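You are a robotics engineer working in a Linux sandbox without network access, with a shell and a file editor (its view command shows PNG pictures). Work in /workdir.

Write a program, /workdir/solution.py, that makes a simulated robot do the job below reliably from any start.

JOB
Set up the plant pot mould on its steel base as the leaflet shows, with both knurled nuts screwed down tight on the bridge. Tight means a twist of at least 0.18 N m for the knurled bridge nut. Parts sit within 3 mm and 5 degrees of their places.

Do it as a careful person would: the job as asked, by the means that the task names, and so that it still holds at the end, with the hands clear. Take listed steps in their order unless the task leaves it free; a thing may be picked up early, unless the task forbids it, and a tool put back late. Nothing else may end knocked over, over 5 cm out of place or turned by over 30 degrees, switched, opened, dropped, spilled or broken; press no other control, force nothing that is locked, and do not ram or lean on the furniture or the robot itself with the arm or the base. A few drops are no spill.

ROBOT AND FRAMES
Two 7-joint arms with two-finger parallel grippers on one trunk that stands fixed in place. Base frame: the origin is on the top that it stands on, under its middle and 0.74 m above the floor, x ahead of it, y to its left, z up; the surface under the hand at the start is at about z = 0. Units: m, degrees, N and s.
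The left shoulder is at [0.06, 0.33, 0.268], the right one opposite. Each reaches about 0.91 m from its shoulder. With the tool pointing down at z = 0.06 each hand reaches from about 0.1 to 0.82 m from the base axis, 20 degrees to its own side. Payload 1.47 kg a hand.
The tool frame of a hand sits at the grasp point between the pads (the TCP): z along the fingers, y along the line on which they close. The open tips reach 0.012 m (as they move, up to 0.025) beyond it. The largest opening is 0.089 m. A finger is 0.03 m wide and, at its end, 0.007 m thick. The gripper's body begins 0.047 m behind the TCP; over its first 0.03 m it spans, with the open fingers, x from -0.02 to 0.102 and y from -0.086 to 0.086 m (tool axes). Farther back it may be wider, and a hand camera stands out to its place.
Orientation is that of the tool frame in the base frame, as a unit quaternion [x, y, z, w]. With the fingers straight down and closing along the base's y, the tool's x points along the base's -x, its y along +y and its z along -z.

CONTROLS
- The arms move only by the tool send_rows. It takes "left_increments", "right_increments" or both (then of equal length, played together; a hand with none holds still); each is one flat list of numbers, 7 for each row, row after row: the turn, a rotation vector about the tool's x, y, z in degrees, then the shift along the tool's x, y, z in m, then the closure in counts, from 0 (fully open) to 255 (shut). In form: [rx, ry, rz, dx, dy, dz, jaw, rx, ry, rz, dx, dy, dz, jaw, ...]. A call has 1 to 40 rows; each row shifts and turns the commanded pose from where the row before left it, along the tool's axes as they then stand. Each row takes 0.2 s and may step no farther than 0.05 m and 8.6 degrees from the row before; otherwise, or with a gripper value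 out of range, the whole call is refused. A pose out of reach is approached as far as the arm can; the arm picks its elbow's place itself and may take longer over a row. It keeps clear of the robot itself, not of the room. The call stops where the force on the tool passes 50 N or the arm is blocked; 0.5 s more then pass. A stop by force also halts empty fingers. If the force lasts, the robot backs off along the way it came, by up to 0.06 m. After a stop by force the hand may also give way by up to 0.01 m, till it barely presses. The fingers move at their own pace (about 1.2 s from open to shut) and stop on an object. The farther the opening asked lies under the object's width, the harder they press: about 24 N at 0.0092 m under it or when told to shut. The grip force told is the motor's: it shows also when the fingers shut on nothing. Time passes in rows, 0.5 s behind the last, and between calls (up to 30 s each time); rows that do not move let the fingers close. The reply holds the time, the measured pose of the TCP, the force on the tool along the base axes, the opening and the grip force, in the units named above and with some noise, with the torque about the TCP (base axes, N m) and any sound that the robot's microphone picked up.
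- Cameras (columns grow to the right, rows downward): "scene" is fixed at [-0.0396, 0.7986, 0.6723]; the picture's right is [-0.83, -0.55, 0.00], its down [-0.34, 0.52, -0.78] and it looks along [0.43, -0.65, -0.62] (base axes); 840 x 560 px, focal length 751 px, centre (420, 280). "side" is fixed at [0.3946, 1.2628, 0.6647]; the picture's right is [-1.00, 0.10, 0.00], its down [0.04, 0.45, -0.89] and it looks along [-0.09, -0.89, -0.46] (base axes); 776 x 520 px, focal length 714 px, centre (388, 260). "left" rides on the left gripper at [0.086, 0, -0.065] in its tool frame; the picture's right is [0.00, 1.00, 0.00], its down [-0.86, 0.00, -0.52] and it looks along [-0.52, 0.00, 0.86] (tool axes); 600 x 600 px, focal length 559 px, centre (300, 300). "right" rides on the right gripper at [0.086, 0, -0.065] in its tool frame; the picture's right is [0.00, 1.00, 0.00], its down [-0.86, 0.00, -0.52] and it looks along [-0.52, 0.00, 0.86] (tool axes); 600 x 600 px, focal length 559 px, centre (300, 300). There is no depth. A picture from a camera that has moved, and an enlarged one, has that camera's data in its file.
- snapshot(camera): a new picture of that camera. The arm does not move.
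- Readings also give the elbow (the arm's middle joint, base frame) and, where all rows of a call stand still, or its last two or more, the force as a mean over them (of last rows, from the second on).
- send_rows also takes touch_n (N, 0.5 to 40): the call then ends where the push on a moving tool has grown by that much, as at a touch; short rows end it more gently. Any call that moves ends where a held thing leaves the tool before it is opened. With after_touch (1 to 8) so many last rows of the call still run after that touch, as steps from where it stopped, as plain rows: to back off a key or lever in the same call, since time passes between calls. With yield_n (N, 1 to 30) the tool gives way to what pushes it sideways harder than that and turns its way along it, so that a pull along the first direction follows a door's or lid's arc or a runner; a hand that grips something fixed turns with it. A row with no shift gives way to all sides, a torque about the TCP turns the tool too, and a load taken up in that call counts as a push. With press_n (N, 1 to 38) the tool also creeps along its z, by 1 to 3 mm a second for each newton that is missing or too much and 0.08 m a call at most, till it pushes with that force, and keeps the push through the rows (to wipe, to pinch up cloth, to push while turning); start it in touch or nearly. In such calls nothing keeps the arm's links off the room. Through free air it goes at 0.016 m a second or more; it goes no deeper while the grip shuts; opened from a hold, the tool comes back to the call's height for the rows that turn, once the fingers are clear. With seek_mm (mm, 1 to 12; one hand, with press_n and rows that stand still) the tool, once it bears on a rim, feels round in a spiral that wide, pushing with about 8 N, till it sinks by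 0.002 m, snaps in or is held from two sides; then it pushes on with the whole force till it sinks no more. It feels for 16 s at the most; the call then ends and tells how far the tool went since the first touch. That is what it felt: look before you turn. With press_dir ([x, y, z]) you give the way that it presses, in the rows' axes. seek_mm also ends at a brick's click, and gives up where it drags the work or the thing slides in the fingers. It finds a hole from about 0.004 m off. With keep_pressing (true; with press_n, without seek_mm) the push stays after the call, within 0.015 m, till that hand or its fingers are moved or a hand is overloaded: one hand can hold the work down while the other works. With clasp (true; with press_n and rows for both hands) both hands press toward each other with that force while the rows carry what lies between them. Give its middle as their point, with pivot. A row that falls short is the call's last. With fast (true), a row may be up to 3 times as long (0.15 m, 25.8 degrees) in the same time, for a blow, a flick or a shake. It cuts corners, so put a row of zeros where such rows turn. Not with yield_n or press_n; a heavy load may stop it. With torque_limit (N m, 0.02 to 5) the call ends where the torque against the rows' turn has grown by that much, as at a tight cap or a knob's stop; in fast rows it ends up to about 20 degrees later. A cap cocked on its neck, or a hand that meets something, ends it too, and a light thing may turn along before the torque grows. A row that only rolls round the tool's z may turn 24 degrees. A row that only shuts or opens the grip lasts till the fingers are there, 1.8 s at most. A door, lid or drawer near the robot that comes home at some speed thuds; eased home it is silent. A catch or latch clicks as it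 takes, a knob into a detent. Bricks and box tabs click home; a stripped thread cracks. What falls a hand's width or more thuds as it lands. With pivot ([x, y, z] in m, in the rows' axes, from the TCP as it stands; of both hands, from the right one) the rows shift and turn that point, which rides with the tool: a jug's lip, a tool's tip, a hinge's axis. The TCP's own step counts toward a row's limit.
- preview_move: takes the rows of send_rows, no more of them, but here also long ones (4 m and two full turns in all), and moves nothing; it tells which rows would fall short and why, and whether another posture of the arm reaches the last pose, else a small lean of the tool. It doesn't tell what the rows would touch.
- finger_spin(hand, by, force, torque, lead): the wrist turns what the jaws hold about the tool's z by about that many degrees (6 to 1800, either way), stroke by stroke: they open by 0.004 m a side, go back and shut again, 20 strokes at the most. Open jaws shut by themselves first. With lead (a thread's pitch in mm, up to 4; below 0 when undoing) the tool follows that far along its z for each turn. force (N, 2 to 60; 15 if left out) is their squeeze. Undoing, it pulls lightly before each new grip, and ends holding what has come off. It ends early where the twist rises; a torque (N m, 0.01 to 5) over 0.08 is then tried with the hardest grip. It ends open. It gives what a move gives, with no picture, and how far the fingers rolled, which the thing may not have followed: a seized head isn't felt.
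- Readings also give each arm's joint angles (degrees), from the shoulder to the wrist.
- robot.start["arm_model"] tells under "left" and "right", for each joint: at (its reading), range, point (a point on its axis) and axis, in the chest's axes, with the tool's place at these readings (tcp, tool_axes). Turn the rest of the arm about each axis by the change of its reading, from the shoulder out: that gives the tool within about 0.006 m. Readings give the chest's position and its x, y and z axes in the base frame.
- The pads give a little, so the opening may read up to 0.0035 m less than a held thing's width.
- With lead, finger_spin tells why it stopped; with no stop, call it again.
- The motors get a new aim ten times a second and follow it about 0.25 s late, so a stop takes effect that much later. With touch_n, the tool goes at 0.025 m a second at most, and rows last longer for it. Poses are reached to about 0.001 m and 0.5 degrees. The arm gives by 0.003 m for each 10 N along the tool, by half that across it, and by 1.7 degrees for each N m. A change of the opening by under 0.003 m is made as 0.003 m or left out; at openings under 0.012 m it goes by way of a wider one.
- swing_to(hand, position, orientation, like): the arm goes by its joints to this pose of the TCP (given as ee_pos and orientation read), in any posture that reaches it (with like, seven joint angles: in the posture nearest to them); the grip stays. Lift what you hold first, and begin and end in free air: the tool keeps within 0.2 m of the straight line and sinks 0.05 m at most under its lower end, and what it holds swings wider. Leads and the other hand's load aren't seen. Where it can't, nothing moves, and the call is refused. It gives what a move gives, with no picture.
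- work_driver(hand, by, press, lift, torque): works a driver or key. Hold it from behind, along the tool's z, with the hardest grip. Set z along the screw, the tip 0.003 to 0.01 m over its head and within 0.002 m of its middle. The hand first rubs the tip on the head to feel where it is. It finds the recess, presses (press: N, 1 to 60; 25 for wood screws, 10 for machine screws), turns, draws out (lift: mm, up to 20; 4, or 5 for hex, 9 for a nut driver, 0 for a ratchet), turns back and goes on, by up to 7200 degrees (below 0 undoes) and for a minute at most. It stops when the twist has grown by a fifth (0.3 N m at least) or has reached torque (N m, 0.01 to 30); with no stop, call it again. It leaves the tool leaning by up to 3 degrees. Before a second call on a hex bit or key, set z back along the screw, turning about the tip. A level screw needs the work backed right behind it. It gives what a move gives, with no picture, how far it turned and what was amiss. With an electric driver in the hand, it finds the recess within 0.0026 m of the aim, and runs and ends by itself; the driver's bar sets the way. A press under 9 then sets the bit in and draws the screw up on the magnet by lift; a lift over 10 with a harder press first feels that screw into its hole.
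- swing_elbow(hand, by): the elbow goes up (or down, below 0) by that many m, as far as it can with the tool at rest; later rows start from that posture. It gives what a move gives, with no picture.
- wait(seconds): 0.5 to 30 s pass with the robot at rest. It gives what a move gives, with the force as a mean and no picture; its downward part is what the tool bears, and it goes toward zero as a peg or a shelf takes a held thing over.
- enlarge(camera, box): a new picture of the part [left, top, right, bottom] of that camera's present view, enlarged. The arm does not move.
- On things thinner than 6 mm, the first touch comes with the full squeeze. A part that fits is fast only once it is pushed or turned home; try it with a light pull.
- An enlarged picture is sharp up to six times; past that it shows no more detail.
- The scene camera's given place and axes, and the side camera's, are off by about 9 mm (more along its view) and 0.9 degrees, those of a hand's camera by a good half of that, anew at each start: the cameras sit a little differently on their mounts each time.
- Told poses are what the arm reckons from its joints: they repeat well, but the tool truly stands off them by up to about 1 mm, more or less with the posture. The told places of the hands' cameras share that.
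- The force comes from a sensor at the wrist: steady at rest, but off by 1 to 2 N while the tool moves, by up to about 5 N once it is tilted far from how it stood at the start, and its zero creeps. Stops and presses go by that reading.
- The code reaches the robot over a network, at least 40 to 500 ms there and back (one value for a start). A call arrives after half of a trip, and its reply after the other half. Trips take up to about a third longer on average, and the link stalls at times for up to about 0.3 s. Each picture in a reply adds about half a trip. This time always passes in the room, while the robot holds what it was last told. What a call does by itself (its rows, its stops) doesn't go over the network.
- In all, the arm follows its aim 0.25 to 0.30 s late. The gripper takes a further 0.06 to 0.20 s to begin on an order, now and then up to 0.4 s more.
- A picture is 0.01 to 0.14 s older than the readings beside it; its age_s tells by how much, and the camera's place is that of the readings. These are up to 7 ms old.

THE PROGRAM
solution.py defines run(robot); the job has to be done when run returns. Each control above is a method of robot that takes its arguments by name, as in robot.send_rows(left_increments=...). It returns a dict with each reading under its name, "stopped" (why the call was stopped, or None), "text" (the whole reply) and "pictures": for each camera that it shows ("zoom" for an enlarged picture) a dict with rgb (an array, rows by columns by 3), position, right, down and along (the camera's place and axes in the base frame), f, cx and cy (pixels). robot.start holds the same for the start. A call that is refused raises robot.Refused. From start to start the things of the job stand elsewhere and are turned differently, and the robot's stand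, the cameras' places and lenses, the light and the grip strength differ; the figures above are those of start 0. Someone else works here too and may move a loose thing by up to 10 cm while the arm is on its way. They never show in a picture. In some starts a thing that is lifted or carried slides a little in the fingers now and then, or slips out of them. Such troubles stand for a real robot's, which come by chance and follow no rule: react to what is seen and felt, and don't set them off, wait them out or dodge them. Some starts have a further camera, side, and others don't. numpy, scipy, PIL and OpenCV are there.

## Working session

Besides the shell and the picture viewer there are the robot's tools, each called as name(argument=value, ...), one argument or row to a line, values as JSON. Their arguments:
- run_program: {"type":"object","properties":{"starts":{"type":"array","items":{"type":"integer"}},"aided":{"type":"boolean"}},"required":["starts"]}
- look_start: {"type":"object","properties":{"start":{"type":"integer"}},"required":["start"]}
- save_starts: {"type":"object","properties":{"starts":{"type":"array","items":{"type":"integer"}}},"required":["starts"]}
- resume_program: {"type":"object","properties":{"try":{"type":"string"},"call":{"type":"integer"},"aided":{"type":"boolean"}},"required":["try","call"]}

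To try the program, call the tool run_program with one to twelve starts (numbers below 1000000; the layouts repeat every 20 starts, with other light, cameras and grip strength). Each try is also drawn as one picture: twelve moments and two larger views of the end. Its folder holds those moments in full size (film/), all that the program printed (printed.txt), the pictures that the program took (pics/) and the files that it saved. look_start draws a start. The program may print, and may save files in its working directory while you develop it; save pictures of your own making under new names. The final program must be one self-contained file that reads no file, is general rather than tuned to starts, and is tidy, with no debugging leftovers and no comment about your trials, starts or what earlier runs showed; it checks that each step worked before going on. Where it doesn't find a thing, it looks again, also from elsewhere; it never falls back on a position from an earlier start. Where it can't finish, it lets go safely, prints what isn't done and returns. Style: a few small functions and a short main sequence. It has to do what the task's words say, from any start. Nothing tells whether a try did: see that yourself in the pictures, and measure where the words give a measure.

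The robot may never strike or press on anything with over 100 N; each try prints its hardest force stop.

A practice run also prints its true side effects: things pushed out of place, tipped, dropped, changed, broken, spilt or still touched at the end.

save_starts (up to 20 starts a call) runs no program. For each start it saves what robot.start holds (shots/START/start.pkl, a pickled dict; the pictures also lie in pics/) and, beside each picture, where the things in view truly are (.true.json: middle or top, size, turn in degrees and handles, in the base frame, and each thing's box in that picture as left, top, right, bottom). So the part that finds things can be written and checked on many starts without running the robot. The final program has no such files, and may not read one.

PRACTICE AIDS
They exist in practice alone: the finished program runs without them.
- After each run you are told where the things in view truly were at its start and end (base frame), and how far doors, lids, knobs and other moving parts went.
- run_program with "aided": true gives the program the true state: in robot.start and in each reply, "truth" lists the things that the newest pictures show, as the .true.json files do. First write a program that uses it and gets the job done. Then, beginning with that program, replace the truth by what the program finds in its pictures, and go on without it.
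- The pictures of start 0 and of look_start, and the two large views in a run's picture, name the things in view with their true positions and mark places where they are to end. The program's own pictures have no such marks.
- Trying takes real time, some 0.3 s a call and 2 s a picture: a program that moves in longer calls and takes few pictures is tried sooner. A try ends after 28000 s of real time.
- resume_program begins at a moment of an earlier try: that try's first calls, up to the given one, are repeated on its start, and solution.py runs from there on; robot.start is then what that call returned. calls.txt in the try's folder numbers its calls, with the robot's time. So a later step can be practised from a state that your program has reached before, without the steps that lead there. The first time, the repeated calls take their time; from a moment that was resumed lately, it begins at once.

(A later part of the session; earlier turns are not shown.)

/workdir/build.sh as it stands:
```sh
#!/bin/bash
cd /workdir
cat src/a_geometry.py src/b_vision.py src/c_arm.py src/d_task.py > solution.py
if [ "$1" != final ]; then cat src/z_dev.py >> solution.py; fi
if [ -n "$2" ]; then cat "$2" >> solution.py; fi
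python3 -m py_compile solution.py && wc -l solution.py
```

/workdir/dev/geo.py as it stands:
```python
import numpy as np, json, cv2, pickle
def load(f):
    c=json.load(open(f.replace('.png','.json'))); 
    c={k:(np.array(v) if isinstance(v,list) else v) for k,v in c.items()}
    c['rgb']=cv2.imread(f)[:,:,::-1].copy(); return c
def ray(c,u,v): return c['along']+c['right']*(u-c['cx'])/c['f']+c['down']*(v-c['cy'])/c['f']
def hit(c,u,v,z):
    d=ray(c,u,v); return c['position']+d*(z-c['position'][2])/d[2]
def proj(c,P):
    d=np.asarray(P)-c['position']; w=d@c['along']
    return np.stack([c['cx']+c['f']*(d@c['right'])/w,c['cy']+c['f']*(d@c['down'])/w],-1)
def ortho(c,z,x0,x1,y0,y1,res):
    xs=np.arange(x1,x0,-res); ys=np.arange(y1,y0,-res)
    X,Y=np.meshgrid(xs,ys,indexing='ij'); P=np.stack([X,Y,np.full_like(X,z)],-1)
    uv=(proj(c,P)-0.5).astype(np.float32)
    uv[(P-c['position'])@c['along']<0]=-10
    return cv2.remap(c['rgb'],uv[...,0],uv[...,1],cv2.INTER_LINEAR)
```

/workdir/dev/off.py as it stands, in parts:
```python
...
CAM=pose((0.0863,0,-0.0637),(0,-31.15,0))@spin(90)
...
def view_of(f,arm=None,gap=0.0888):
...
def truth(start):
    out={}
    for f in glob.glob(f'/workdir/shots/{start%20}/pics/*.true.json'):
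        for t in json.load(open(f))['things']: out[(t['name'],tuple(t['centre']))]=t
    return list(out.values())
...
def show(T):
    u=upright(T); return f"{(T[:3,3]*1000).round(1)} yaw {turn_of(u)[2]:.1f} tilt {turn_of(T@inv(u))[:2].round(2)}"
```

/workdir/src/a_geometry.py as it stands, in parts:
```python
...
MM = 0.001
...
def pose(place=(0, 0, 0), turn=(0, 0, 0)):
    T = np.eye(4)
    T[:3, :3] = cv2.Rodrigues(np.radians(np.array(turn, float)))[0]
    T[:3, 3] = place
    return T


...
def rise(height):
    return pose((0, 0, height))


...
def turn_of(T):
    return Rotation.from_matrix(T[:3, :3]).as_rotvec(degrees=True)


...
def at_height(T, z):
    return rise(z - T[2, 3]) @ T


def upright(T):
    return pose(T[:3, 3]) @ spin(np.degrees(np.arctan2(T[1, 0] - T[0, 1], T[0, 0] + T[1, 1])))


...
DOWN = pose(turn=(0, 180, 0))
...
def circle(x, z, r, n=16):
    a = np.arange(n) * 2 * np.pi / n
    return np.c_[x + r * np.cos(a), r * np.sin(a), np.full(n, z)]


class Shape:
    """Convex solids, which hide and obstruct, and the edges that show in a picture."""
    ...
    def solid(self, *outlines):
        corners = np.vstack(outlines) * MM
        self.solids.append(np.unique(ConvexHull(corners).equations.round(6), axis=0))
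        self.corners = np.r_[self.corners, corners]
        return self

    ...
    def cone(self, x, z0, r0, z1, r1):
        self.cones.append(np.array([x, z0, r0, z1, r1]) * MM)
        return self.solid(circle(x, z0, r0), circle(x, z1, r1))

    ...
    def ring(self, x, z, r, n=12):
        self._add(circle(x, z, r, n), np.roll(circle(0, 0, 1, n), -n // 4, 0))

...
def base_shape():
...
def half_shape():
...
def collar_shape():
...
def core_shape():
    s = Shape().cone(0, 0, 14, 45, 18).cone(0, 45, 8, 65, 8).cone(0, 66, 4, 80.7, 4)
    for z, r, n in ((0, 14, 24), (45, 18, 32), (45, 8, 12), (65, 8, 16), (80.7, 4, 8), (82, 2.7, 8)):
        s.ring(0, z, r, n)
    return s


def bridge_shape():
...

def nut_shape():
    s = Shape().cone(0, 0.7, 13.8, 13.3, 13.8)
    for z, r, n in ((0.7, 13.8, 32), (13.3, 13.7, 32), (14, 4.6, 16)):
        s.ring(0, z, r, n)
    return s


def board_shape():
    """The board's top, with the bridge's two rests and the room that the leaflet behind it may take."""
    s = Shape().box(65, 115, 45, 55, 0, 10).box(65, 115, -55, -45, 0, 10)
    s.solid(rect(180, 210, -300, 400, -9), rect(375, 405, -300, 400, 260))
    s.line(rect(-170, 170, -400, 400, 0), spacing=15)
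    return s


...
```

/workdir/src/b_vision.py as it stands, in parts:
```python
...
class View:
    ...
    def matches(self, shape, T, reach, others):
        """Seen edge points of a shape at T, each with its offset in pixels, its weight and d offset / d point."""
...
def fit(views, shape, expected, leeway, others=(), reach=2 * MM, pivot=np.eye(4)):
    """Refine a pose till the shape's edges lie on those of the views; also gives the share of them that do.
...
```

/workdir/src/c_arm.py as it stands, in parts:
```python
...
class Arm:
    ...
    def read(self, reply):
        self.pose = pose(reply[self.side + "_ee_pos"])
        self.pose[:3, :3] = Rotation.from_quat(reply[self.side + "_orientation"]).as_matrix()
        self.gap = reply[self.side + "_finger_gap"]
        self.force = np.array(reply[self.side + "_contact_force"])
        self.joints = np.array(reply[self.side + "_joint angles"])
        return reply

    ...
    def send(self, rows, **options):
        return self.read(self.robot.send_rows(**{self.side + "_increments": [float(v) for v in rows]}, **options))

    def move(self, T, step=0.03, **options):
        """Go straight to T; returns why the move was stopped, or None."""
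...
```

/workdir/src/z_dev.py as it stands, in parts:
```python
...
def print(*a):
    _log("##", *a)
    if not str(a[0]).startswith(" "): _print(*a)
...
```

View /workdir/dev/a.png

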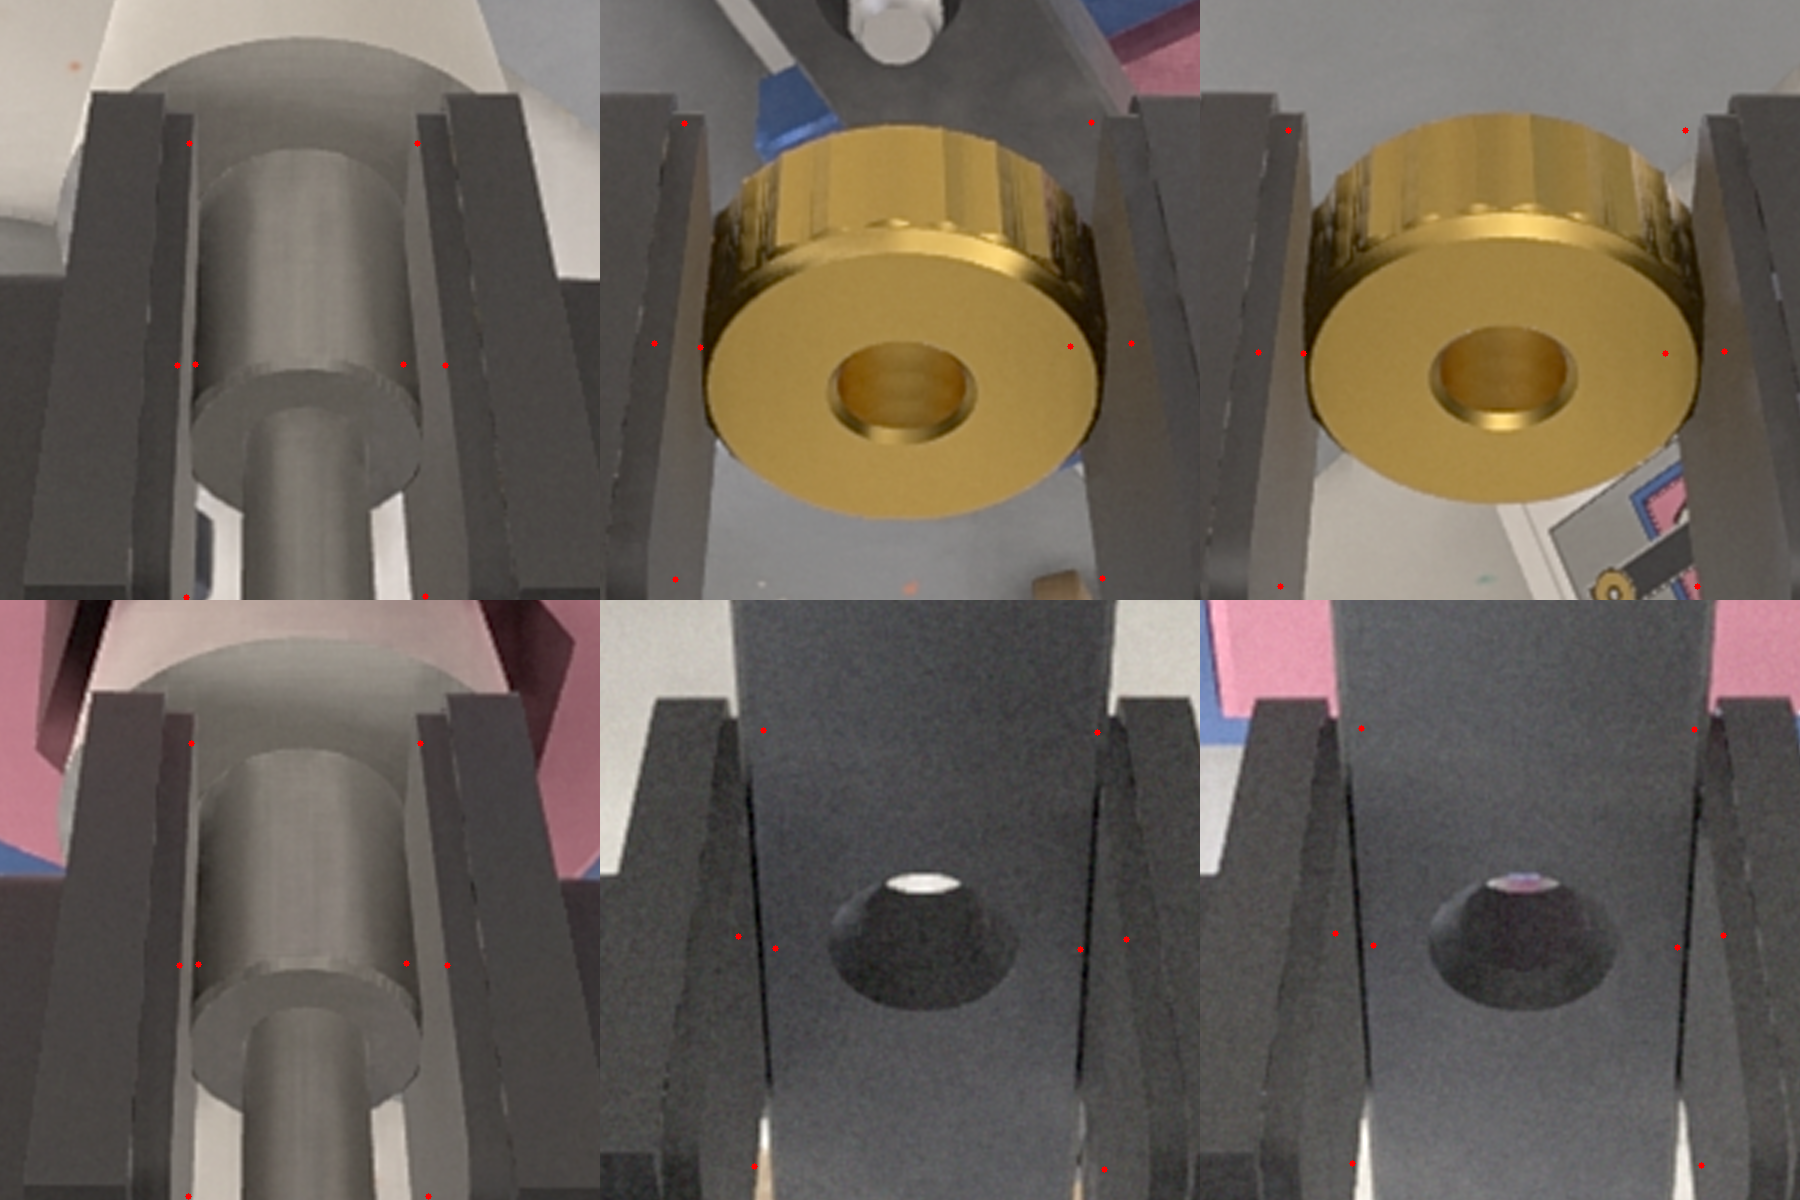

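```bash
cd /workdir && cat > dev/z3.py <<'E'
exec(open('/workdir/dev/off.py').read())
R='runs/012_start19/'
for n in list(range(1,20))+list(range(20,59,2)):
    v=view_of(R+f'v{n:03d}.pkl')
    t=v.told@inv(CAM)
    print(n,v.arm.side,show(v.tool@DOWN)[:34],'d',(t[:3,3]-v.tool[:3,3])*1000, turn_of(t@inv(v.tool)))
d=pickle.load(open(R+'v001.pkl','rb')); print(d['picture'])
s=pickle.load(open('shots/19/start.pkl','rb'))
for side in ('left','right'):
    p=s['pictures'][side]; T=pose(p['position']); T[:3,:3]=np.c_[p['right'],p['down'],p['along']]
    print(side,((T@inv(CAM))[:3,3]-s[side+'_ee_pos'])*1000, s[side+'_orientation'])
E
python3 dev/z3.py
```

```text
1 left [469.6 419.6 330.2] yaw -180.0 til d [-0.66  0.1  -0.24] [-0.04 -0.11 -0.01]
2 left [306.4 285.9 300. ] yaw -70.4 tilt d [-0.53  0.3  -0.23] [ 0.07 -0.06 -0.05]
3 left [306.  285.3 299.6] yaw 170.0 tilt d [-0.54  0.13 -0.18] [-0.02 -0.04 -0.08]
4 left [305.6 285.2 300.1] yaw 49.7 tilt  d [-0.51  0.08  0.04] [ 0.07  0.04 -0.02]
5 left [306.1 285.6 149.7] yaw 49.7 tilt  d [-0.7   0.28  0.03] [ 0.06  0.03 -0.02]
6 left [306.1 285.8 149.8] yaw 169.9 tilt d [-0.63  0.26 -0.11] [ 0.04 -0.02 -0.06]
7 left [306.  286.1 150.4] yaw -70.2 tilt d [-0.71  0.25  0.08] [ 0.02 -0.09 -0.09]
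8 right [ 469.5 -151.9  329.7] yaw -179.9  d [ 1.06  0.65 -0.49] [ 0.04 -0.06 -0.  ]
9 right [303.7 -80.6 300.4] yaw -14.3 tilt d [ 0.97  0.92 -0.38] [-0.05 -0.06 -0.09]
10 right [304.1 -81.1 299.7] yaw -134.4 til d [ 1.04  0.79 -0.57] [-0.04 -0.07  0.  ]
11 right [303.7 -80.9 299.8] yaw 105.7 tilt d [ 1.08  0.71 -0.18] [ 0.02 -0.08 -0.07]
12 right [303.9 -80.4 150. ] yaw 105.6 tilt d [ 1.13  0.57 -0.52] [ 0.04 -0.02 -0.08]
13 right [303.6 -80.4 150. ] yaw -134.5 til d [ 1.16  0.69 -0.49] [ 0.   -0.05  0.06]
14 right [304.1 -80.9 149.8] yaw -14.5 tilt d [ 0.81  0.86 -0.34] [ 0.    0.02 -0.05]
15 left [469.4 421.4 330.1] yaw -179.9 til d [-0.46  0.13 -0.26] [-0.06 -0.04 -0.08]
16 left [468.9 181.2 329.8] yaw -179.9 til d [-0.57  0.16 -0.04] [-0.06 -0.03 -0.09]
17 right [ 470.2 -151.2  329.8] yaw -179.9  d [ 0.81  0.69 -0.28] [ 0.07 -0.03 -0.07]
18 right [469.6  58.8 330. ] yaw -179.9 til d [ 1.31  0.95 -0.28] [ 0.04 -0.04 -0.07]
19 right [278.8 -71.4 270.2] yaw 164.4 tilt d [ 1.13  0.81 -0.67] [ 0.03 -0.05  0.05]
20 right [277.1 -73.3  99.9] yaw 164.4 tilt d [ 1.23  0.63 -0.56] [ 0.02 -0.04  0.03]
22 right [266.7  95.8 139.8] yaw -80.9 tilt d [ 0.94  0.6  -0.25] [ 0.08 -0.05  0.02]
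24 right [266.   99.4 115.5] yaw -80.9 tilt d [ 1.22  0.84 -0.19] [ 0.03 -0.03  0.03]
26 right [281.8 306.6 100. ] yaw -160.4 til d [ 0.99  0.8  -0.35] [ 0.01 -0.07 -0.05]
28 right [258.8 144.5 140.5] yaw -80.8 tilt d [ 1.18  0.58 -0.38] [ 0.03  0.02 -0.08]
30 right [259.7 140.6 112.6] yaw -81.2 tilt d [ 1.    0.76 -0.33] [ 0.13 -0.04 -0.08]
32 left [376.7 441.4  61.4] yaw -112.0 til d [-0.71  0.17 -0.12] [-0.03 -0.   -0.  ]
34 left [261.7 120.1 101.9] yaw -170.4 til d [-0.23  0.3  -0.12] [-0.   -0.04 -0.13]
36 right [ 389.6 -230.7  269.6] yaw -149.7  d [ 1.09  0.61 -0.29] [ 0.1  -0.01 -0.12]
38 right [262.7 120.7 269.9] yaw -140.0 til d [ 0.77  0.73 -0.41] [-0.03 -0.08  0.02]
40 right [263.6 120.4 117.7] yaw -140.8 til d [ 0.72  0.86 -0.37] [ 0.    0.05 -0.14]
42 left [428.4 115.9 270. ] yaw 90.6 tilt  d [-0.66  0.15 -0.07] [ 0.04 -0.01 -0.01]
44 left [263.5 121.  270.1] yaw -171.3 til d [-0.74  0.25 -0.3 ] [-0.01  0.02  0.01]
46 left [261.3 120.1 163. ] yaw -170.7 til d [-0.41 -0.01 -0.44] [ 0.07  0.   -0.04]
48 right [455.2 -30.2  56.9] yaw -149.9 til d [ 1.02  0.97 -0.61] [-0.04 -0.03 -0.1 ]
50 right [188.2 107.2 168.1] yaw -21.2 tilt d [ 1.03  0.72 -0.16] [ 0.07 -0.02 -0.  ]
52 right [188.7 106.8 174.9] yaw -150.1 til d [ 0.78  0.9  -0.21] [ 0.08 -0.09 -0.09]
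54 right [ 480.3 -159.8   58. ] yaw -150.0  d [ 1.01  0.94 -0.24] [-0.03 -0.08 -0.01]
56 right [337.3 131.3 165.1] yaw -51.0 tilt d [ 1.08  0.54 -0.11] [ 0.05 -0.12  0.02]
58 right [336.6 131.4 175.8] yaw -177.0 til d [ 1.01  0.97 -0.49] [ 0.   -0.07 -0.03]
{'position': array([0.56, 0.42, 0.39]), 'right': array([-0., -1., -0.]), 'down': array([-0.85, -0.  ,  0.52]), 'along': array([-0.52,  0.  , -0.85]), 'f': 558.8, 'cx': 300.0, 'cy': 300.0, 'age_s': 0.091}
left [-0.71  0.13 -0.12] [0.0, 1.0, 0.0, -0.001]
right [ 0.89  0.86 -0.33] [0.0, 1.0, 0.0, 0.0]
```

```bash
cd /workdir && cat > dev/z4.py <<'E'
exec(open('/workdir/dev/off.py').read())
for s in range(20):
    ts=truth(s); st=pickle.load(open(f'shots/{s}/start.pkl','rb'))
    b=[t for t in ts if 'base' in t['name']][0]; bo=[t for t in ts if 'board' in t['name']][0]
    sh=[np.array(st['chest position'])+st['arm_model'][k]['point'][0] for k in ('left','right')]
    print(s,'board',bo['centre'][:2],'base',b['centre'],b['yaw'],'r',[round(norm(np.array(b['centre'][:2])-x[:2]),3) for x in sh], 'sh',sh[0][:2],sh[1][:2])
    print('     ',[(t['name'].split()[-1],round(t['centre'][0],2),round(t['centre'][1],2)) for t in ts if t not in (b,bo) and 'leaflet' not in t['name']])
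E
python3 dev/z4.py; grep -n "" runs/012_start19/calls.txt | sed -n 195,215p | cut -c1-150
```

```text
0 board [0.339, 0.116] base [0.275, 0.098, 0.063] 58.0 r [np.float64(0.316), np.float64(0.479)] sh [0.06 0.33] [ 0.06 -0.33]
      [('half', 0.28, 0.31), ('half', 0.28, -0.07), ('collar', 0.43, 0.46), ('core', 0.31, -0.21), ('bridge', 0.43, 0.12), ('nut', 0.43, -0.07), ('nut', 0.41, -0.2)]
1 board [0.339, 0.116] base [0.222, 0.116, 0.063] -123.0 r [np.float64(0.268), np.float64(0.475)] sh [0.06 0.33] [ 0.06 -0.33]
      [('half', 0.28, 0.31), ('half', 0.28, -0.07), ('collar', 0.42, 0.42), ('core', 0.41, -0.2), ('bridge', 0.43, 0.12), ('nut', 0.47, 0.22), ('nut', 0.31, -0.14)]
2 board [0.339, 0.166] base [0.205, 0.112, 0.061] 3.0 r [np.float64(0.262), np.float64(0.465)] sh [0.06 0.33] [ 0.06 -0.33]
      [('half', 0.28, 0.36), ('half', 0.28, -0.02), ('collar', 0.45, 0.46), ('core', 0.42, -0.06), ('bridge', 0.43, 0.17), ('nut', 0.48, 0.02), ('nut', 0.49, -0.14)]
3 board [0.339, 0.116] base [0.255, 0.102, 0.063] 25.0 r [np.float64(0.3), np.float64(0.474)] sh [0.06 0.33] [ 0.06 -0.33]
      [('half', 0.28, 0.31), ('half', 0.28, -0.07), ('collar', 0.41, 0.43), ('core', 0.39, -0.23), ('bridge', 0.43, 0.12), ('nut', 0.46, -0.08), ('nut', 0.32, -0.15)]
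4 board [0.339, 0.116] base [0.189, 0.138, 0.063] -80.0 r [np.float64(0.231), np.float64(0.486)] sh [0.06 0.33] [ 0.06 -0.33]
      [('half', 0.28, 0.31), ('half', 0.28, -0.07), ('collar', 0.46, 0.41), ('core', 0.43, -0.19), ('bridge', 0.43, 0.12), ('nut', 0.47, -0.1), ('nut', 0.31, -0.24)]
5 board [0.339, 0.116] base [0.217, 0.148, 0.063] 80.0 r [np.float64(0.24), np.float64(0.503)] sh [0.06 0.33] [ 0.06 -0.33]
      [('half', 0.28, 0.31), ('half', 0.28, -0.07), ('collar', 0.41, 0.42), ('core', 0.34, -0.22), ('bridge', 0.43, 0.12), ('nut', 0.34, -0.02), ('nut', 0.46, -0.11)]
6 board [0.339, 0.116] base [0.211, 0.139, 0.063] -137.0 r [np.float64(0.244), np.float64(0.492)] sh [0.06 0.33] [ 0.06 -0.33]
      [('half', 0.28, 0.31), ('half', 0.28, -0.07), ('collar', 0.37, 0.42), ('core', 0.51, -0.15), ('bridge', 0.43, 0.12), ('nut', 0.49, -0.04), ('nut', 0.43, -0.18)]
7 board [0.339, 0.016] base [0.269, 0.017, 0.063] -69.0 r [np.float64(0.376), np.float64(0.405)] sh [0.06 0.33] [ 0.06 -0.33]
      [('half', 0.28, 0.21), ('half', 0.28, -0.17), ('collar', 0.36, 0.35), ('core', 0.36, -0.29), ('bridge', 0.43, 0.02), ('nut', 0.49, -0.04), ('nut', 0.44, -0.29)]
8 board [0.339, 0.116] base [0.198, 0.185, 0.061] 5.0 r [np.float64(0.2), np.float64(0.533)] sh [0.06 0.33] [ 0.06 -0.33]
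      [('half', 0.28, 0.31), ('half', 0.28, -0.07), ('collar', 0.41, 0.47), ('core', 0.38, -0.12), ('bridge', 0.43, 0.12), ('nut', 0.37, -0.04), ('nut', 0.31, -0.2)]
9 board [0.339, 0.116] base [0.18, 0.165, 0.061] 4.0 r [np.float64(0.204), np.float64(0.509)] sh [0.06 0.33] [ 0.06 -0.33]
      [('half', 0.28, 0.31), ('half', 0.28, -0.07), ('collar', 0.43, 0.41), ('core', 0.38, -0.25), ('bridge', 0.43, 0.12), ('nut', 0.35, 0.04), ('nut', 0.47, -0.18)]
10 board [0.339, 0.116] base [0.247, 0.052, 0.063] 4.0 r [np.float64(0.335), np.float64(0.425)] sh [0.06 0.33] [ 0.06 -0.33]
      [('half', 0.28, 0.31), ('half', 0.28, -0.07), ('collar', 0.43, 0.45), ('core', 0.4, -0.13), ('bridge', 0.43, 0.12), ('nut', 0.41, -0.02), ('nut', 0.5, -0.19)]
11 board [0.341, 0.141] base [0.218, 0.166, 0.063] 36.0 r [np.float64(0.228), np.float64(0.521)] sh [0.06 0.33] [ 0.06 -0.33]
      [('half', 0.28, 0.33), ('half', 0.28, -0.05), ('collar', 0.36, 0.45), ('core', 0.33, -0.14), ('bridge', 0.43, 0.14), ('nut', 0.45, -0.03), ('nut', 0.51, -0.14)]
12 board [0.339, 0.116] base [0.249, 0.145, 0.063] 76.0 r [np.float64(0.264), np.float64(0.511)] sh [0.06 0.33] [ 0.06 -0.33]
      [('half', 0.28, 0.31), ('half', 0.28, -0.07), ('collar', 0.43, 0.42), ('core', 0.47, -0.15), ('bridge', 0.43, 0.12), ('nut', 0.37, -0.06), ('nut', 0.4, -0.21)]
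13 board [0.339, 0.156] base [0.241, 0.103, 0.063] -160.0 r [np.float64(0.29), np.float64(0.469)] sh [0.06 0.33] [ 0.06 -0.33]
      [('half', 0.28, 0.35), ('half', 0.28, -0.03), ('collar', 0.33, 0.48), ('core', 0.34, -0.18), ('bridge', 0.43, 0.16), ('nut', 0.38, 0.15), ('nut', 0.43, -0.18)]
14 board [0.339, 0.116] base [0.199, 0.165, 0.061] -19.0 r [np.float64(0.216), np.float64(0.514)] sh [0.06 0.33] [ 0.06 -0.33]
      [('half', 0.28, 0.31), ('half', 0.28, -0.07), ('collar', 0.45, 0.36), ('core', 0.37, -0.24), ('bridge', 0.43, 0.12), ('nut', 0.49, 0.06), ('nut', 0.49, -0.12)]
15 board [0.339, 0.066] base [0.201, 0.065, 0.063] 84.0 r [np.float64(0.3), np.float64(0.419)] sh [0.06 0.33] [ 0.06 -0.33]
      [('half', 0.28, 0.26), ('half', 0.28, -0.12), ('collar', 0.34, 0.41), ('core', 0.3, -0.26), ('bridge', 0.43, 0.07), ('nut', 0.47, 0.14), ('nut', 0.37, -0.17)]
16 board [0.339, 0.116] base [0.266, 0.172, 0.063] 166.0 r [np.float64(0.26), np.float64(0.542)] sh [0.06 0.33] [ 0.06 -0.33]
      [('half', 0.28, 0.31), ('half', 0.28, -0.07), ('collar', 0.36, 0.43), ('core', 0.39, -0.21), ('bridge', 0.43, 0.12), ('nut', 0.47, -0.04), ('nut', 0.33, -0.18)]
17 board [0.339, 0.116] base [0.277, 0.048, 0.063] -4.0 r [np.float64(0.356), np.float64(0.436)] sh [0.06 0.33] [ 0.06 -0.33]
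      [('half', 0.28, 0.31), ('half', 0.28, -0.07), ('collar', 0.42, 0.45), ('core', 0.44, -0.21), ('bridge', 0.43, 0.12), ('nut', 0.5, 0.24), ('nut', 0.31, -0.22)]
18 board [0.339, 0.116] base [0.179, 0.242, 0.061] 91.0 r [np.float64(0.148), np.float64(0.584)] sh [0.06 0.33] [ 0.06 -0.33]
      [('half', 0.28, 0.31), ('half', 0.28, -0.07), ('collar', 0.45, 0.37), ('core', 0.33, -0.18), ('bridge', 0.43, 0.12), ('nut', 0.38, -0.03), ('nut', 0.33, 0.03)]
19 board [0.339, 0.116] base [0.263, 0.12, 0.063] -171.0 r [np.float64(0.292), np.float64(0.494)] sh [0.06 0.33] [ 0.06 -0.33]
      [('half', 0.28, 0.31), ('half', 0.28, -0.07), ('collar', 0.38, 0.44), ('core', 0.39, -0.23), ('bridge', 0.43, 0.12), ('nut', 0.45, -0.03), ('nut', 0.48, -0.16)]
195:195 375.7 s wait
196:196 375.8 s snapshot
197:197 377.5 s send_rows
198:198 379.0 s send_rows
199:199 382.0 s send_rows
200:200 384.1 s swing_to
201:201 386.7 s swing_to
202:202 387.8 s wait
203:203 387.9 s snapshot
204:204 393.0 s send_rows
205:205 394.1 s wait
206:206 394.2 s snapshot
207:207 396.0 s send_rows
208:208 397.1 s wait
209:209 397.1 s snapshot
210:210 398.4 s send_rows
211:211 400.1 s send_rows
212:212 466.5 s finger_spin
213:213 525.4 s finger_spin
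214:214 526.2 s send_rows
215:215 527.9 s send_rows
```

```bash
cd /workdir && python3 - <<'E'
import cv2,numpy as np
exec(open('/workdir/dev/off.py').read())
ims=[]
for f in ('shots/0/pics/000_scene.png','shots/0/pics/000_side.png'):
    p=load(f); im=p['rgb'][:,:,::-1].copy()
    def px(P):
        d=np.array(P)-p['position']; z=d@p['along']; return (int(p['cx']+p['f']*(d@p['right'])/z),int(p['cy']+p['f']*(d@p['down'])/z))
    for x in (-0.1,0,0.1,0.2):
        for y in (-0.1,0,0.1,0.2):
            cv2.circle(im,px((x,y,0)),3,(0,0,255),-1); cv2.putText(im,f'{x},{y}',px((x,y,0)),0,.35,(0,255,255))
    ims.append(cv2.resize(im,(900,600)))
cv2.imwrite('dev/a.png',np.hstack(ims))
E
```

```text
(no output)
```

View /workdir/dev/a.png

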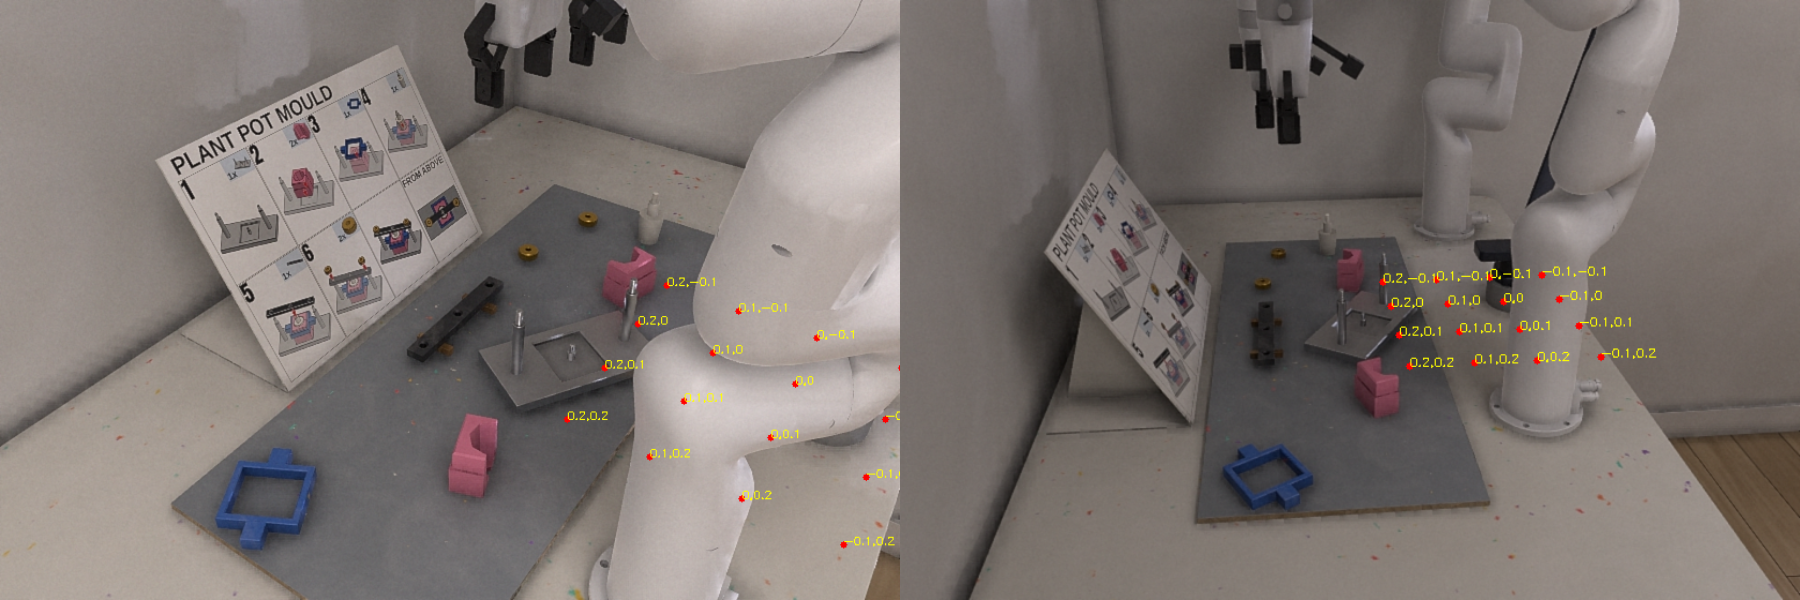

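```bash
cd /workdir && cat > dev/exp_nut.py <<'E'

def run(robot):
    arm = Arm(robot, "right"); arm.closure = 255
    top = upright(arm.pose @ DOWN) @ DOWN
    top = pose((0.0003, 0.0, 0.0)) @ top
    def st(tag, s): print(tag, (arm.pose[:3, 3] * 1000).round(1), arm.force, round(arm.gap * 1000, 1), bool(s))
    def pull(tag):
        at = arm.aim
        s = arm.move(rise(0.004) @ arm.aim, step=0.001, touch_n=4); st(tag, s); return s
    for off in (0, 1.5, -1.5, 2.5, -2.5, 3.5):
        T = top @ pose((0, off * MM, 0))
        arm.move(rise(0.004) @ T); arm.move(T)
        st(f"--- off {off} above", 0)
        st("touch", arm.move(rise(-0.012) @ T, step=0.002, touch_n=6))
        if not pull("pull0"):
            st("touch", arm.move(rise(-0.012) @ T, step=0.002, touch_n=6))
        r = arm.send([0, 0, 15, 0, 0, 0, 255] * 8, press_n=4); arm.aim = arm.pose; st("turned", r["stopped"])
        if pull("pull1"):
            arm.move(rise(-0.001) @ arm.aim)
            r = arm.send([0, 0, -15, 0, 0, -0.00005, 255] * 12); arm.aim = arm.pose; st("back", r["stopped"])
            if pull("pull2"):
                return
        arm.move(at_height(arm.aim, top[2, 3] + 0.004))
        arm.move(rise(0.004) @ top)
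E
./build.sh dev dev/exp_nut.py
```

```text
937 solution.py
```

resume_program(
  try="012_start19",
  call=210,
)

```text
start 19: the program ran to its end; ended at 447 s after 31 calls; force stops 0; side effects: pm nut0 is still touched; picture: runs/013_start19/film.png
truly, at the start (base frame, m): steel mould base middle [0.263, 0.12, 0.063], turned -171.0 degrees; silicone mould half middle [0.279, 0.306, 0.037], turned -70.0 degrees; silicone mould half middle [0.279, -0.074, 0.037], turned 75.0 degrees; clamping collar middle [0.378, 0.442, 0.017], turned -113.0 degrees; pot core middle [0.389, -0.232, 0.05], turned -169.0 degrees; core bridge middle [0.429, 0.116, 0.025], turned -90.0 degrees; knurled bridge nut middle [0.453, -0.031, 0.016], turned 125.0 degrees; knurled bridge nut middle [0.479, -0.16, 0.016], turned -22.0 degrees; pot mould leaflet middle [0.63, 0.102, 0.133], turned -91.0 degrees; pot mould work board middle [0.339, 0.116, 0.01], turned -90.0 degrees
truly, at the end (base frame, m): steel mould base middle [0.263, 0.12, 0.063], turned -171.0 degrees; silicone mould half middle [0.26, 0.138, 0.047], turned 9.0 degrees; silicone mould half middle [0.265, 0.102, 0.047], turned -171.0 degrees; clamping collar middle [0.262, 0.12, 0.061], turned -171.0 degrees; pot core middle [0.263, 0.12, 0.072], turned -160.0 degrees; core bridge middle [0.263, 0.12, 0.103], turned 9.0 degrees; knurled bridge nut middle [0.189, 0.108, 0.125], turned -36.0 degrees; knurled bridge nut middle [0.479, -0.16, 0.016], turned -22.0 degrees; pot mould work board middle [0.339, 0.116, 0.01], turned -90.0 degrees; pot mould leaflet middle [0.63, 0.102, 0.133], turned -91.0 degrees
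--- off 0 above [187.9 107.7 148.4] [ 0.6 -0.3 -0.6] 28.1 False
touch [188.4 107.7 142. ] [ 0.5 -0.7  0.4] 26.7 True
pull0 [188.4 107.7 142. ] [ 0.4 -0.6 -0.2] 26.7 True
turned [188.9 107.8 141.5] [ 0.5 -1.9  2.8] 26.7 False
pull1 [188.9 107.8 141.6] [ 0.7 -0.8 -0.2] 26.7 True
back [188.6 107.7 142. ] [ 0.5 -0.3  0.1] 26.7 False
pull2 [188.6 107.1 145.5] [ 0.8 -0.4 -0.7] 26.7 False
--- off 1.5 above [189.1 108.5 148.2] [ 0.5 -0.4 -0.7] 26.7 False
touch [188.5 107.8 141.9] [-0.9 -3.4  1.2] 26.7 True
pull0 [189.  108.1 142. ] [ 0.7 -0.4 -0.8] 26.7 True
turned [188.4 108.1 141.1] [-1.7 -3.6  2.7] 26.7 False
pull1 [188.4 108.1 141.1] [-0.6 -1.7 -1.1] 26.7 True
back [188.9 108.8 141.4] [ 0.5 -0.8 -0.3] 26.7 False
pull2 [189.  108.6 145.5] [ 0.8 -0.4 -1. ] 26.7 False
--- off -1.5 above [187.9 105.9 148.3] [ 0.7 -0.3 -0.6] 26.7 False
touch [188.9 108.2 141.7] [ 1.5  3.5 -1.4] 26.7 True
pull0 [188.8 108.2 141.7] [ 2.5  2.2 -0.6] 26.7 True
turned [188.1 108.1 141.1] [1.3 2.  2.5] 26.7 False
pull1 [188.1 108.  141.1] [ 1.8  4.3 -1.3] 26.7 True
back [188.8 108.  142. ] [ 1.5  3.6 -0.1] 26.7 False
pull2 [187.8 107.  143.4] [ 0.4  1.1 -0.6] 26.7 True
```

```bash
cd /workdir && sed -i 's/for off in (0, 1.5, -1.5, 2.5, -2.5, 3.5)/for off in (2.5, -2.5, 3.5, -3.5, 5, 2, -2)/; s/            if pull("pull2"):/            if pull("pull2") and pull("pull3") and pull("pull4") and arm.pose[2, 3] < 0.143:/' dev/exp_nut.py && ./build.sh dev dev/exp_nut.py
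```

```text
937 solution.py
```

resume_program(
  try="012_start19",
  call=210,
)

```text
start 19: the program ran to its end; ended at 521 s after 76 calls; force stops 0; side effects: pm nut0 is still touched; picture: runs/014_start19/film.png
truly, at the start (base frame, m): steel mould base middle [0.263, 0.12, 0.063], turned -171.0 degrees; silicone mould half middle [0.279, 0.306, 0.037], turned -70.0 degrees; silicone mould half middle [0.279, -0.074, 0.037], turned 75.0 degrees; clamping collar middle [0.378, 0.442, 0.017], turned -113.0 degrees; pot core middle [0.389, -0.232, 0.05], turned -169.0 degrees; core bridge middle [0.429, 0.116, 0.025], turned -90.0 degrees; knurled bridge nut middle [0.453, -0.031, 0.016], turned 125.0 degrees; knurled bridge nut middle [0.479, -0.16, 0.016], turned -22.0 degrees; pot mould leaflet middle [0.63, 0.102, 0.133], turned -91.0 degrees; pot mould work board middle [0.339, 0.116, 0.01], turned -90.0 degrees
truly, at the end (base frame, m): steel mould base middle [0.263, 0.12, 0.063], turned -173.0 degrees; silicone mould half middle [0.261, 0.138, 0.047], turned 8.0 degrees; silicone mould half middle [0.265, 0.102, 0.047], turned -173.0 degrees; clamping collar middle [0.263, 0.12, 0.061], turned -173.0 degrees; pot core middle [0.263, 0.121, 0.072], turned -161.0 degrees; core bridge middle [0.263, 0.121, 0.103], turned 7.0 degrees; knurled bridge nut middle [0.189, 0.108, 0.125], turned -34.0 degrees; knurled bridge nut middle [0.479, -0.16, 0.016], turned -22.0 degrees; pot mould work board middle [0.339, 0.116, 0.01], turned -90.0 degrees; pot mould leaflet middle [0.63, 0.102, 0.133], turned -91.0 degrees
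2 -6.8  3.9] 27.5 False
pull2 [188.  107.3 142.1] [-1.7 -3.6 -1.4] 27.5 False
--- off -2.5 above [189.4 108.5 148.9] [ 0.8 -0.6 -0.7] 27.5 False
touch [190.2 108.9 140.7] [ 0.8 -0.6  0. ] 27.5 True
pull0 [190.1 108.5 145. ] [ 0.7 -0.5 -0.9] 27.5 False
touch [189.  107.4 139.7] [ 2.5  3.9 -3.2] 26.7 True
turned [188.3 107.3 139. ] [-0.3  0.1  3.6] 26.7 False
pull1 [188.3 107.3 139. ] [0.6 0.3 0.3] 26.7 True
back [189.  107.6 139.7] [ 1.6  2.9 -0.7] 26.7 False
pull2 [189.  106.5 143.3] [ 0.8 -0.4 -0.4] 26.7 False
--- off 3.5 above [190.2 109.4 148.3] [ 0.7 -0.4 -0.6] 26.7 False
touch [188.7 108.4 139. ] [-0.7 -3.   1.3] 26.7 True
pull0 [189.  108.7 139. ] [-1.  -2.6 -0.3] 26.7 True
turned [188.6 108.5 138.6] [-3.6 -6.3  3.7] 26.7 False
pull1 [188.7 108.6 138.6] [-2.1 -3.3  0.7] 26.7 True
back [188.9 108.9 138.9] [-2.3 -3.8  1. ] 26.7 False
pull2 [190.1 109.8 143.1] [ 0.7 -0.4 -0.7] 26.7 False
--- off -3.5 above [188.5 104.9 147.9] [ 0.5 -0.3 -0.7] 26.7 False
touch [188.7 105.6 139.7] [ 0.7 -0.8  0.4] 26.7 True
pull0 [188.2 104.7 143.1] [ 0.6 -0.4 -1.1] 26.7 False
touch [188.8 105.7 139.7] [ 0.6 -0.6  0.5] 26.7 True
turned [189.  104.9 139.4] [ 0.3 -0.9  3.4] 26.7 False
pull1 [188.8 104.8 142.7] [ 0.8 -0.3 -0.7] 26.7 False
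--- off 5 above [190.2 112.3 147.7] [ 0.7 -0.3 -0.7] 26.7 False
touch [190.  112.3 139.6] [ 0.8 -0.5  0.4] 26.7 True
pull0 [189.9 112.1 143.3] [ 0.7 -0.4 -0.7] 26.7 False
touch [190.  112.4 139.8] [ 0.2 -2.3  4.2] 26.7 False
turned [190.4 112.7 139.7] [0.3 0.  2.9] 26.7 False
pull1 [190.  111.9 142.6] [ 0.7 -0.4 -0.8] 26.7 False
--- off 2 above [189.1 109.  147.9] [ 0.7 -0.3 -0.6] 26.7 False
touch [189.  108.7 138.7] [ 0.4 -0.5  0.4] 26.7 True
pull0 [189.4 109.  139.1] [ 0.8 -0.4 -0.6] 26.7 True
turned [188.  108.8 138.1] [-1.5 -2.2  2.5] 26.7 False
pull1 [188.  108.8 138.1] [ 0.2 -0.5 -0.1] 26.7 True
back [189.1 109.  138.4] [ 0.5 -0.2  0. ] 26.7 False
pull2 [189.1 108.9 142.5] [ 0.7 -0.6 -0.7] 26.7 False
--- off -2 above [188.  105.4 148.5] [ 0.8 -0.4 -0.6] 26.7 False
touch [188.4 106.3 139.4] [ 0.2 -2.1  4.1] 26.7 False
pull0 [187.9 105.5 140.6] [ 0.6 -0.3 -0.8] 26.7 False
touch [188.  105.8 139.4] [ 0.1 -2.1  4.1] 26.7 False
turned [187.8 107.5 138.2] [-0.3  3.   2.2] 26.7 False
pull1 [187.7 107.4 138.3] [ 1.2  4.4 -1.4] 26.7 True
back [188.7 107.7 139.3] [ 1.6  5.8 -0.8] 26.7 False
pull2 [187.8 106.6 140.6] [0.1 1.1 0.4] 27.3 True
pull3 [187.4 107.8 140.7] [ 0.8  2.4 -0.7] 27.3 True
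pull4 [187.5 106.7 140.5] [ 0.7 -0.4 -0.8] 27.3 True
```

```bash
cd /workdir && python3 - <<'E'
import re
p='src/a_geometry.py'; s=open(p).read()
old=s[s.index('def nut_shape():'):s.index('def board_shape')]
new='''def nut_shape():
    s = Shape().cone(0, 2.6, 14, 12.4, 14).solid(circle(0, 0, 10), circle(0, 14, 12.8))
    for z, r, n in ((2.6, 14, 32), (12.4, 14, 32), (14, 12.8, 32), (14, 4.9, 16)):
        s.ring(0, z, r, n)
    return s


'''
open(p,'w').write(s.replace(old,new))
E
cat > dev/z5.py <<'E'
exec(open('/workdir/dev/off.py').read())
from scipy.linalg import eigh
names={316:'base',186:'half',404:'collar',100:'core',204:'bridge',80:'nut'}
sh={'base':base_shape(),'half':half_shape(),'collar':collar_shape(),'core':core_shape(),'bridge':bridge_shape(),'nut':nut_shape()}
class O: pass
def q(v,s,T,others):
    P,off,w,r=v.matches(s,T,MM,others); n=r[:,:2]/norm(r[:,:2],axis=1,keepdims=True); f=w>0.2
    return f.sum()/(len(f)+5), eigh(n.T*f@n,n.T@n+2*np.eye(2))[0][0], len(f)
for R in ('runs/012_start19/','runs/010_start3/'):
  F=pickle.load(open(R+'fits.pkl','rb'))
  for view in sorted({f['view'] for f in F if f['view']>14}):
    v=view_of(R+f'v{view:03d}.pkl')
    for n in {f['n'] for f in F if f['view']==view}:
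        if n not in names: continue
        f=max([f for f in F if f['view']==view and f['n']==n],key=lambda f:f['share']); s=sh[names[n]]
        if f['share']<0.3: continue
        others=[]
        for name,T in f['others']:
            o=O(); o.shape=sh[name]; o.pose=T; others.append(o)
        T=fit([v],s,f['T'],f['leeway'],others)[0]
        a=q(v,s,T,others)
        bad=[q(v,s,fit([v],s,T@pose(d),[3,3,1,1,1,3],others)[0],others)[:2] for k in (0.012,0.02,0.04,-0.015,-0.03) for d in ((k,0,0),(0,k,0))]
        print(R[5:8],view,names[n],'ok',np.array(a),'bad max',np.max(bad,0))
E
python3 dev/z5.py
```

```text
012 15 half ok [  0.77   0.7  132.  ] bad max [0.36 0.28]
012 15 collar ok [  0.73   0.72 314.  ] bad max [0.36 0.12]
012 16 half ok [  0.77   0.71 143.  ] bad max [0.3  0.23]
012 16 bridge ok [  0.75   0.73 157.  ] bad max [0.59 0.28]
012 16 base ok [  0.75   0.73 372.  ] bad max [0.44 0.27]
012 17 nut ok [  0.54   0.44 103.  ] bad max [0.17 0.14]
012 17 half ok [  0.82   0.76 111.  ] bad max [0.34 0.2 ]
012 17 core ok [  0.79   0.74 131.  ] bad max [0.14 0.11]
012 18 bridge ok [  0.82   0.82 157.  ] bad max [0.63 0.35]
012 18 nut ok [  0.48   0.46 103.  ] bad max [0.13 0.12]
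012 18 half ok [  0.86   0.79 123.  ] bad max [0.23 0.13]
012 18 base ok [  0.68   0.65 394.  ] bad max [0.29 0.2 ]
012 19 half ok [  0.85   0.85 110.  ] bad max [0.23 0.11]
012 20 half ok [ 0.91  0.89 94.  ] bad max [0.24 0.08]
012 21 half ok [ 0.9   0.89 64.  ] bad max [0.2  0.17]
012 21 base ok [  0.8    0.79 332.  ] bad max [0.36 0.25]
012 22 half ok [ 0.9   0.89 64.  ] bad max [0.16 0.1 ]
012 22 base ok [  0.81   0.76 195.  ] bad max [0.28 0.2 ]
012 23 half ok [ 0.9   0.89 64.  ] bad max [0.18 0.16]
012 23 base ok [  0.89   0.83 112.  ] bad max [0.48 0.35]
012 24 half ok [ 0.85  0.86 82.  ] bad max [0.19 0.15]
012 25 half ok [  0.74   0.73 128.  ] bad max [0.23 0.17]
012 26 half ok [  0.69   0.58 116.  ] bad max [0.19 0.18]
012 27 half ok [ 0.68  0.6  96.  ] bad max [0.25 0.14]
012 27 base ok [  0.6    0.58 386.  ] bad max [0.29 0.11]
012 28 half ok [ 0.72  0.67 96.  ] bad max [0.27 0.12]
012 28 base ok [  0.71   0.7  256.  ] bad max [0.45 0.19]
012 29 half ok [ 0.7   0.66 96.  ] bad max [0.46 0.2 ]
012 29 base ok [  0.64   0.56 121.  ] bad max [0.57 0.28]
012 30 half ok [  0.71   0.6  100.  ] bad max [0.38 0.23]
012 31 collar ok [  0.63   0.55 300.  ] bad max [0.34 0.2 ]
012 32 collar ok [  0.78   0.63 298.  ] bad max [0.44 0.22]
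012 33 collar ok [  0.69   0.61 224.  ] bad max [0.35 0.19]
012 33 base ok [  0.62   0.62 163.  ] bad max [0.45 0.24]
012 34 collar ok [  0.74   0.64 224.  ] bad max [0.4  0.25]
012 34 base ok [  0.74   0.6  222.  ] bad max [0.45 0.34]
012 35 collar ok [  0.54   0.39 294.  ] bad max [0.38 0.23]
012 36 core ok [  0.83   0.76 133.  ] bad max [0.13 0.1 ]
012 37 core ok [  0.82   0.75 129.  ] bad max [0.11 0.08]
012 38 core ok [ 0.7   0.58 82.  ] bad max [0.15 0.1 ]
012 38 base ok [  0.53   0.51 321.  ] bad max [0.3  0.28]
012 39 core ok [ 0.7   0.58 83.  ] bad max [0.27 0.16]
012 39 base ok [  0.6    0.58 262.  ] bad max [0.29 0.22]
012 40 core ok [ 0.56  0.38 81.  ] bad max [0.2  0.12]
012 40 base ok [  0.58   0.49 208.  ] bad max [0.31 0.29]
012 41 core ok [  0.61   0.53 129.  ] bad max [0.24 0.16]
012 42 bridge ok [  0.81   0.78 102.  ] bad max [0.51 0.19]
012 43 bridge ok [  0.82   0.76 106.  ] bad max [0.6  0.12]
012 44 bridge ok [ 0.79  0.64 62.  ] bad max [0.6  0.15]
012 44 base ok [ 0.86  0.   59.  ] bad max [0.9 0.5]
012 45 bridge ok [ 0.87  0.73 63.  ] bad max [0.68 0.12]
012 45 base ok [  0.34   0.34 108.  ] bad max [0.36 0.16]
012 46 bridge ok [  0.9    0.73 107.  ] bad max [0.66 0.23]
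012 47 nut ok [  0.32   0.27 103.  ] bad max [0.14 0.1 ]
012 48 nut ok [  0.82   0.8  103.  ] bad max [0.14 0.1 ]
012 49 nut ok [ 0.85  0.84 87.  ] bad max [0.29 0.26]
012 49 base ok [  0.39   0.36 331.  ] bad max [0.24 0.12]
012 50 nut ok [ 0.83  0.82 88.  ] bad max [0.22 0.16]
012 50 base ok [  0.54   0.51 234.  ] bad max [0.27 0.15]
012 51 nut ok [ 0.8   0.79 87.  ] bad max [0.21 0.17]
012 51 base ok [  0.58   0.58 204.  ] bad max [0.29 0.18]
012 52 nut ok [  0.79   0.7  102.  ] bad max [0.19 0.15]
012 53 nut ok [  0.32   0.3  103.  ] bad max [0.1  0.09]
012 54 nut ok [  0.82   0.78 103.  ] bad max [0.12 0.09]
012 55 nut ok [ 0.79  0.75 80.  ] bad max [0.26 0.18]
012 55 base ok [  0.3    0.19 224.  ] bad max [0.24 0.14]
012 56 nut ok [ 0.83  0.82 81.  ] bad max [0.24 0.18]
012 56 base ok [  0.37   0.28 228.  ] bad max [0.2  0.15]
012 57 nut ok [ 0.86  0.84 79.  ] bad max [0.18 0.12]
012 57 base ok [  0.4    0.32 211.  ] bad max [0.26 0.17]
012 58 nut ok [  0.69   0.58 102.  ] bad max [0.18 0.17]Traceback (most recent call last):
  File "/workdir/dev/z5.py", line 10, in <module>
    F=pickle.load(open(R+'fits.pkl','rb'))
                  ~~~~^^^^^^^^^^^^^^^^^^^
FileNotFoundError: [Errno 2] No such file or directory: 'runs/010_start3/fits.pkl'
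```

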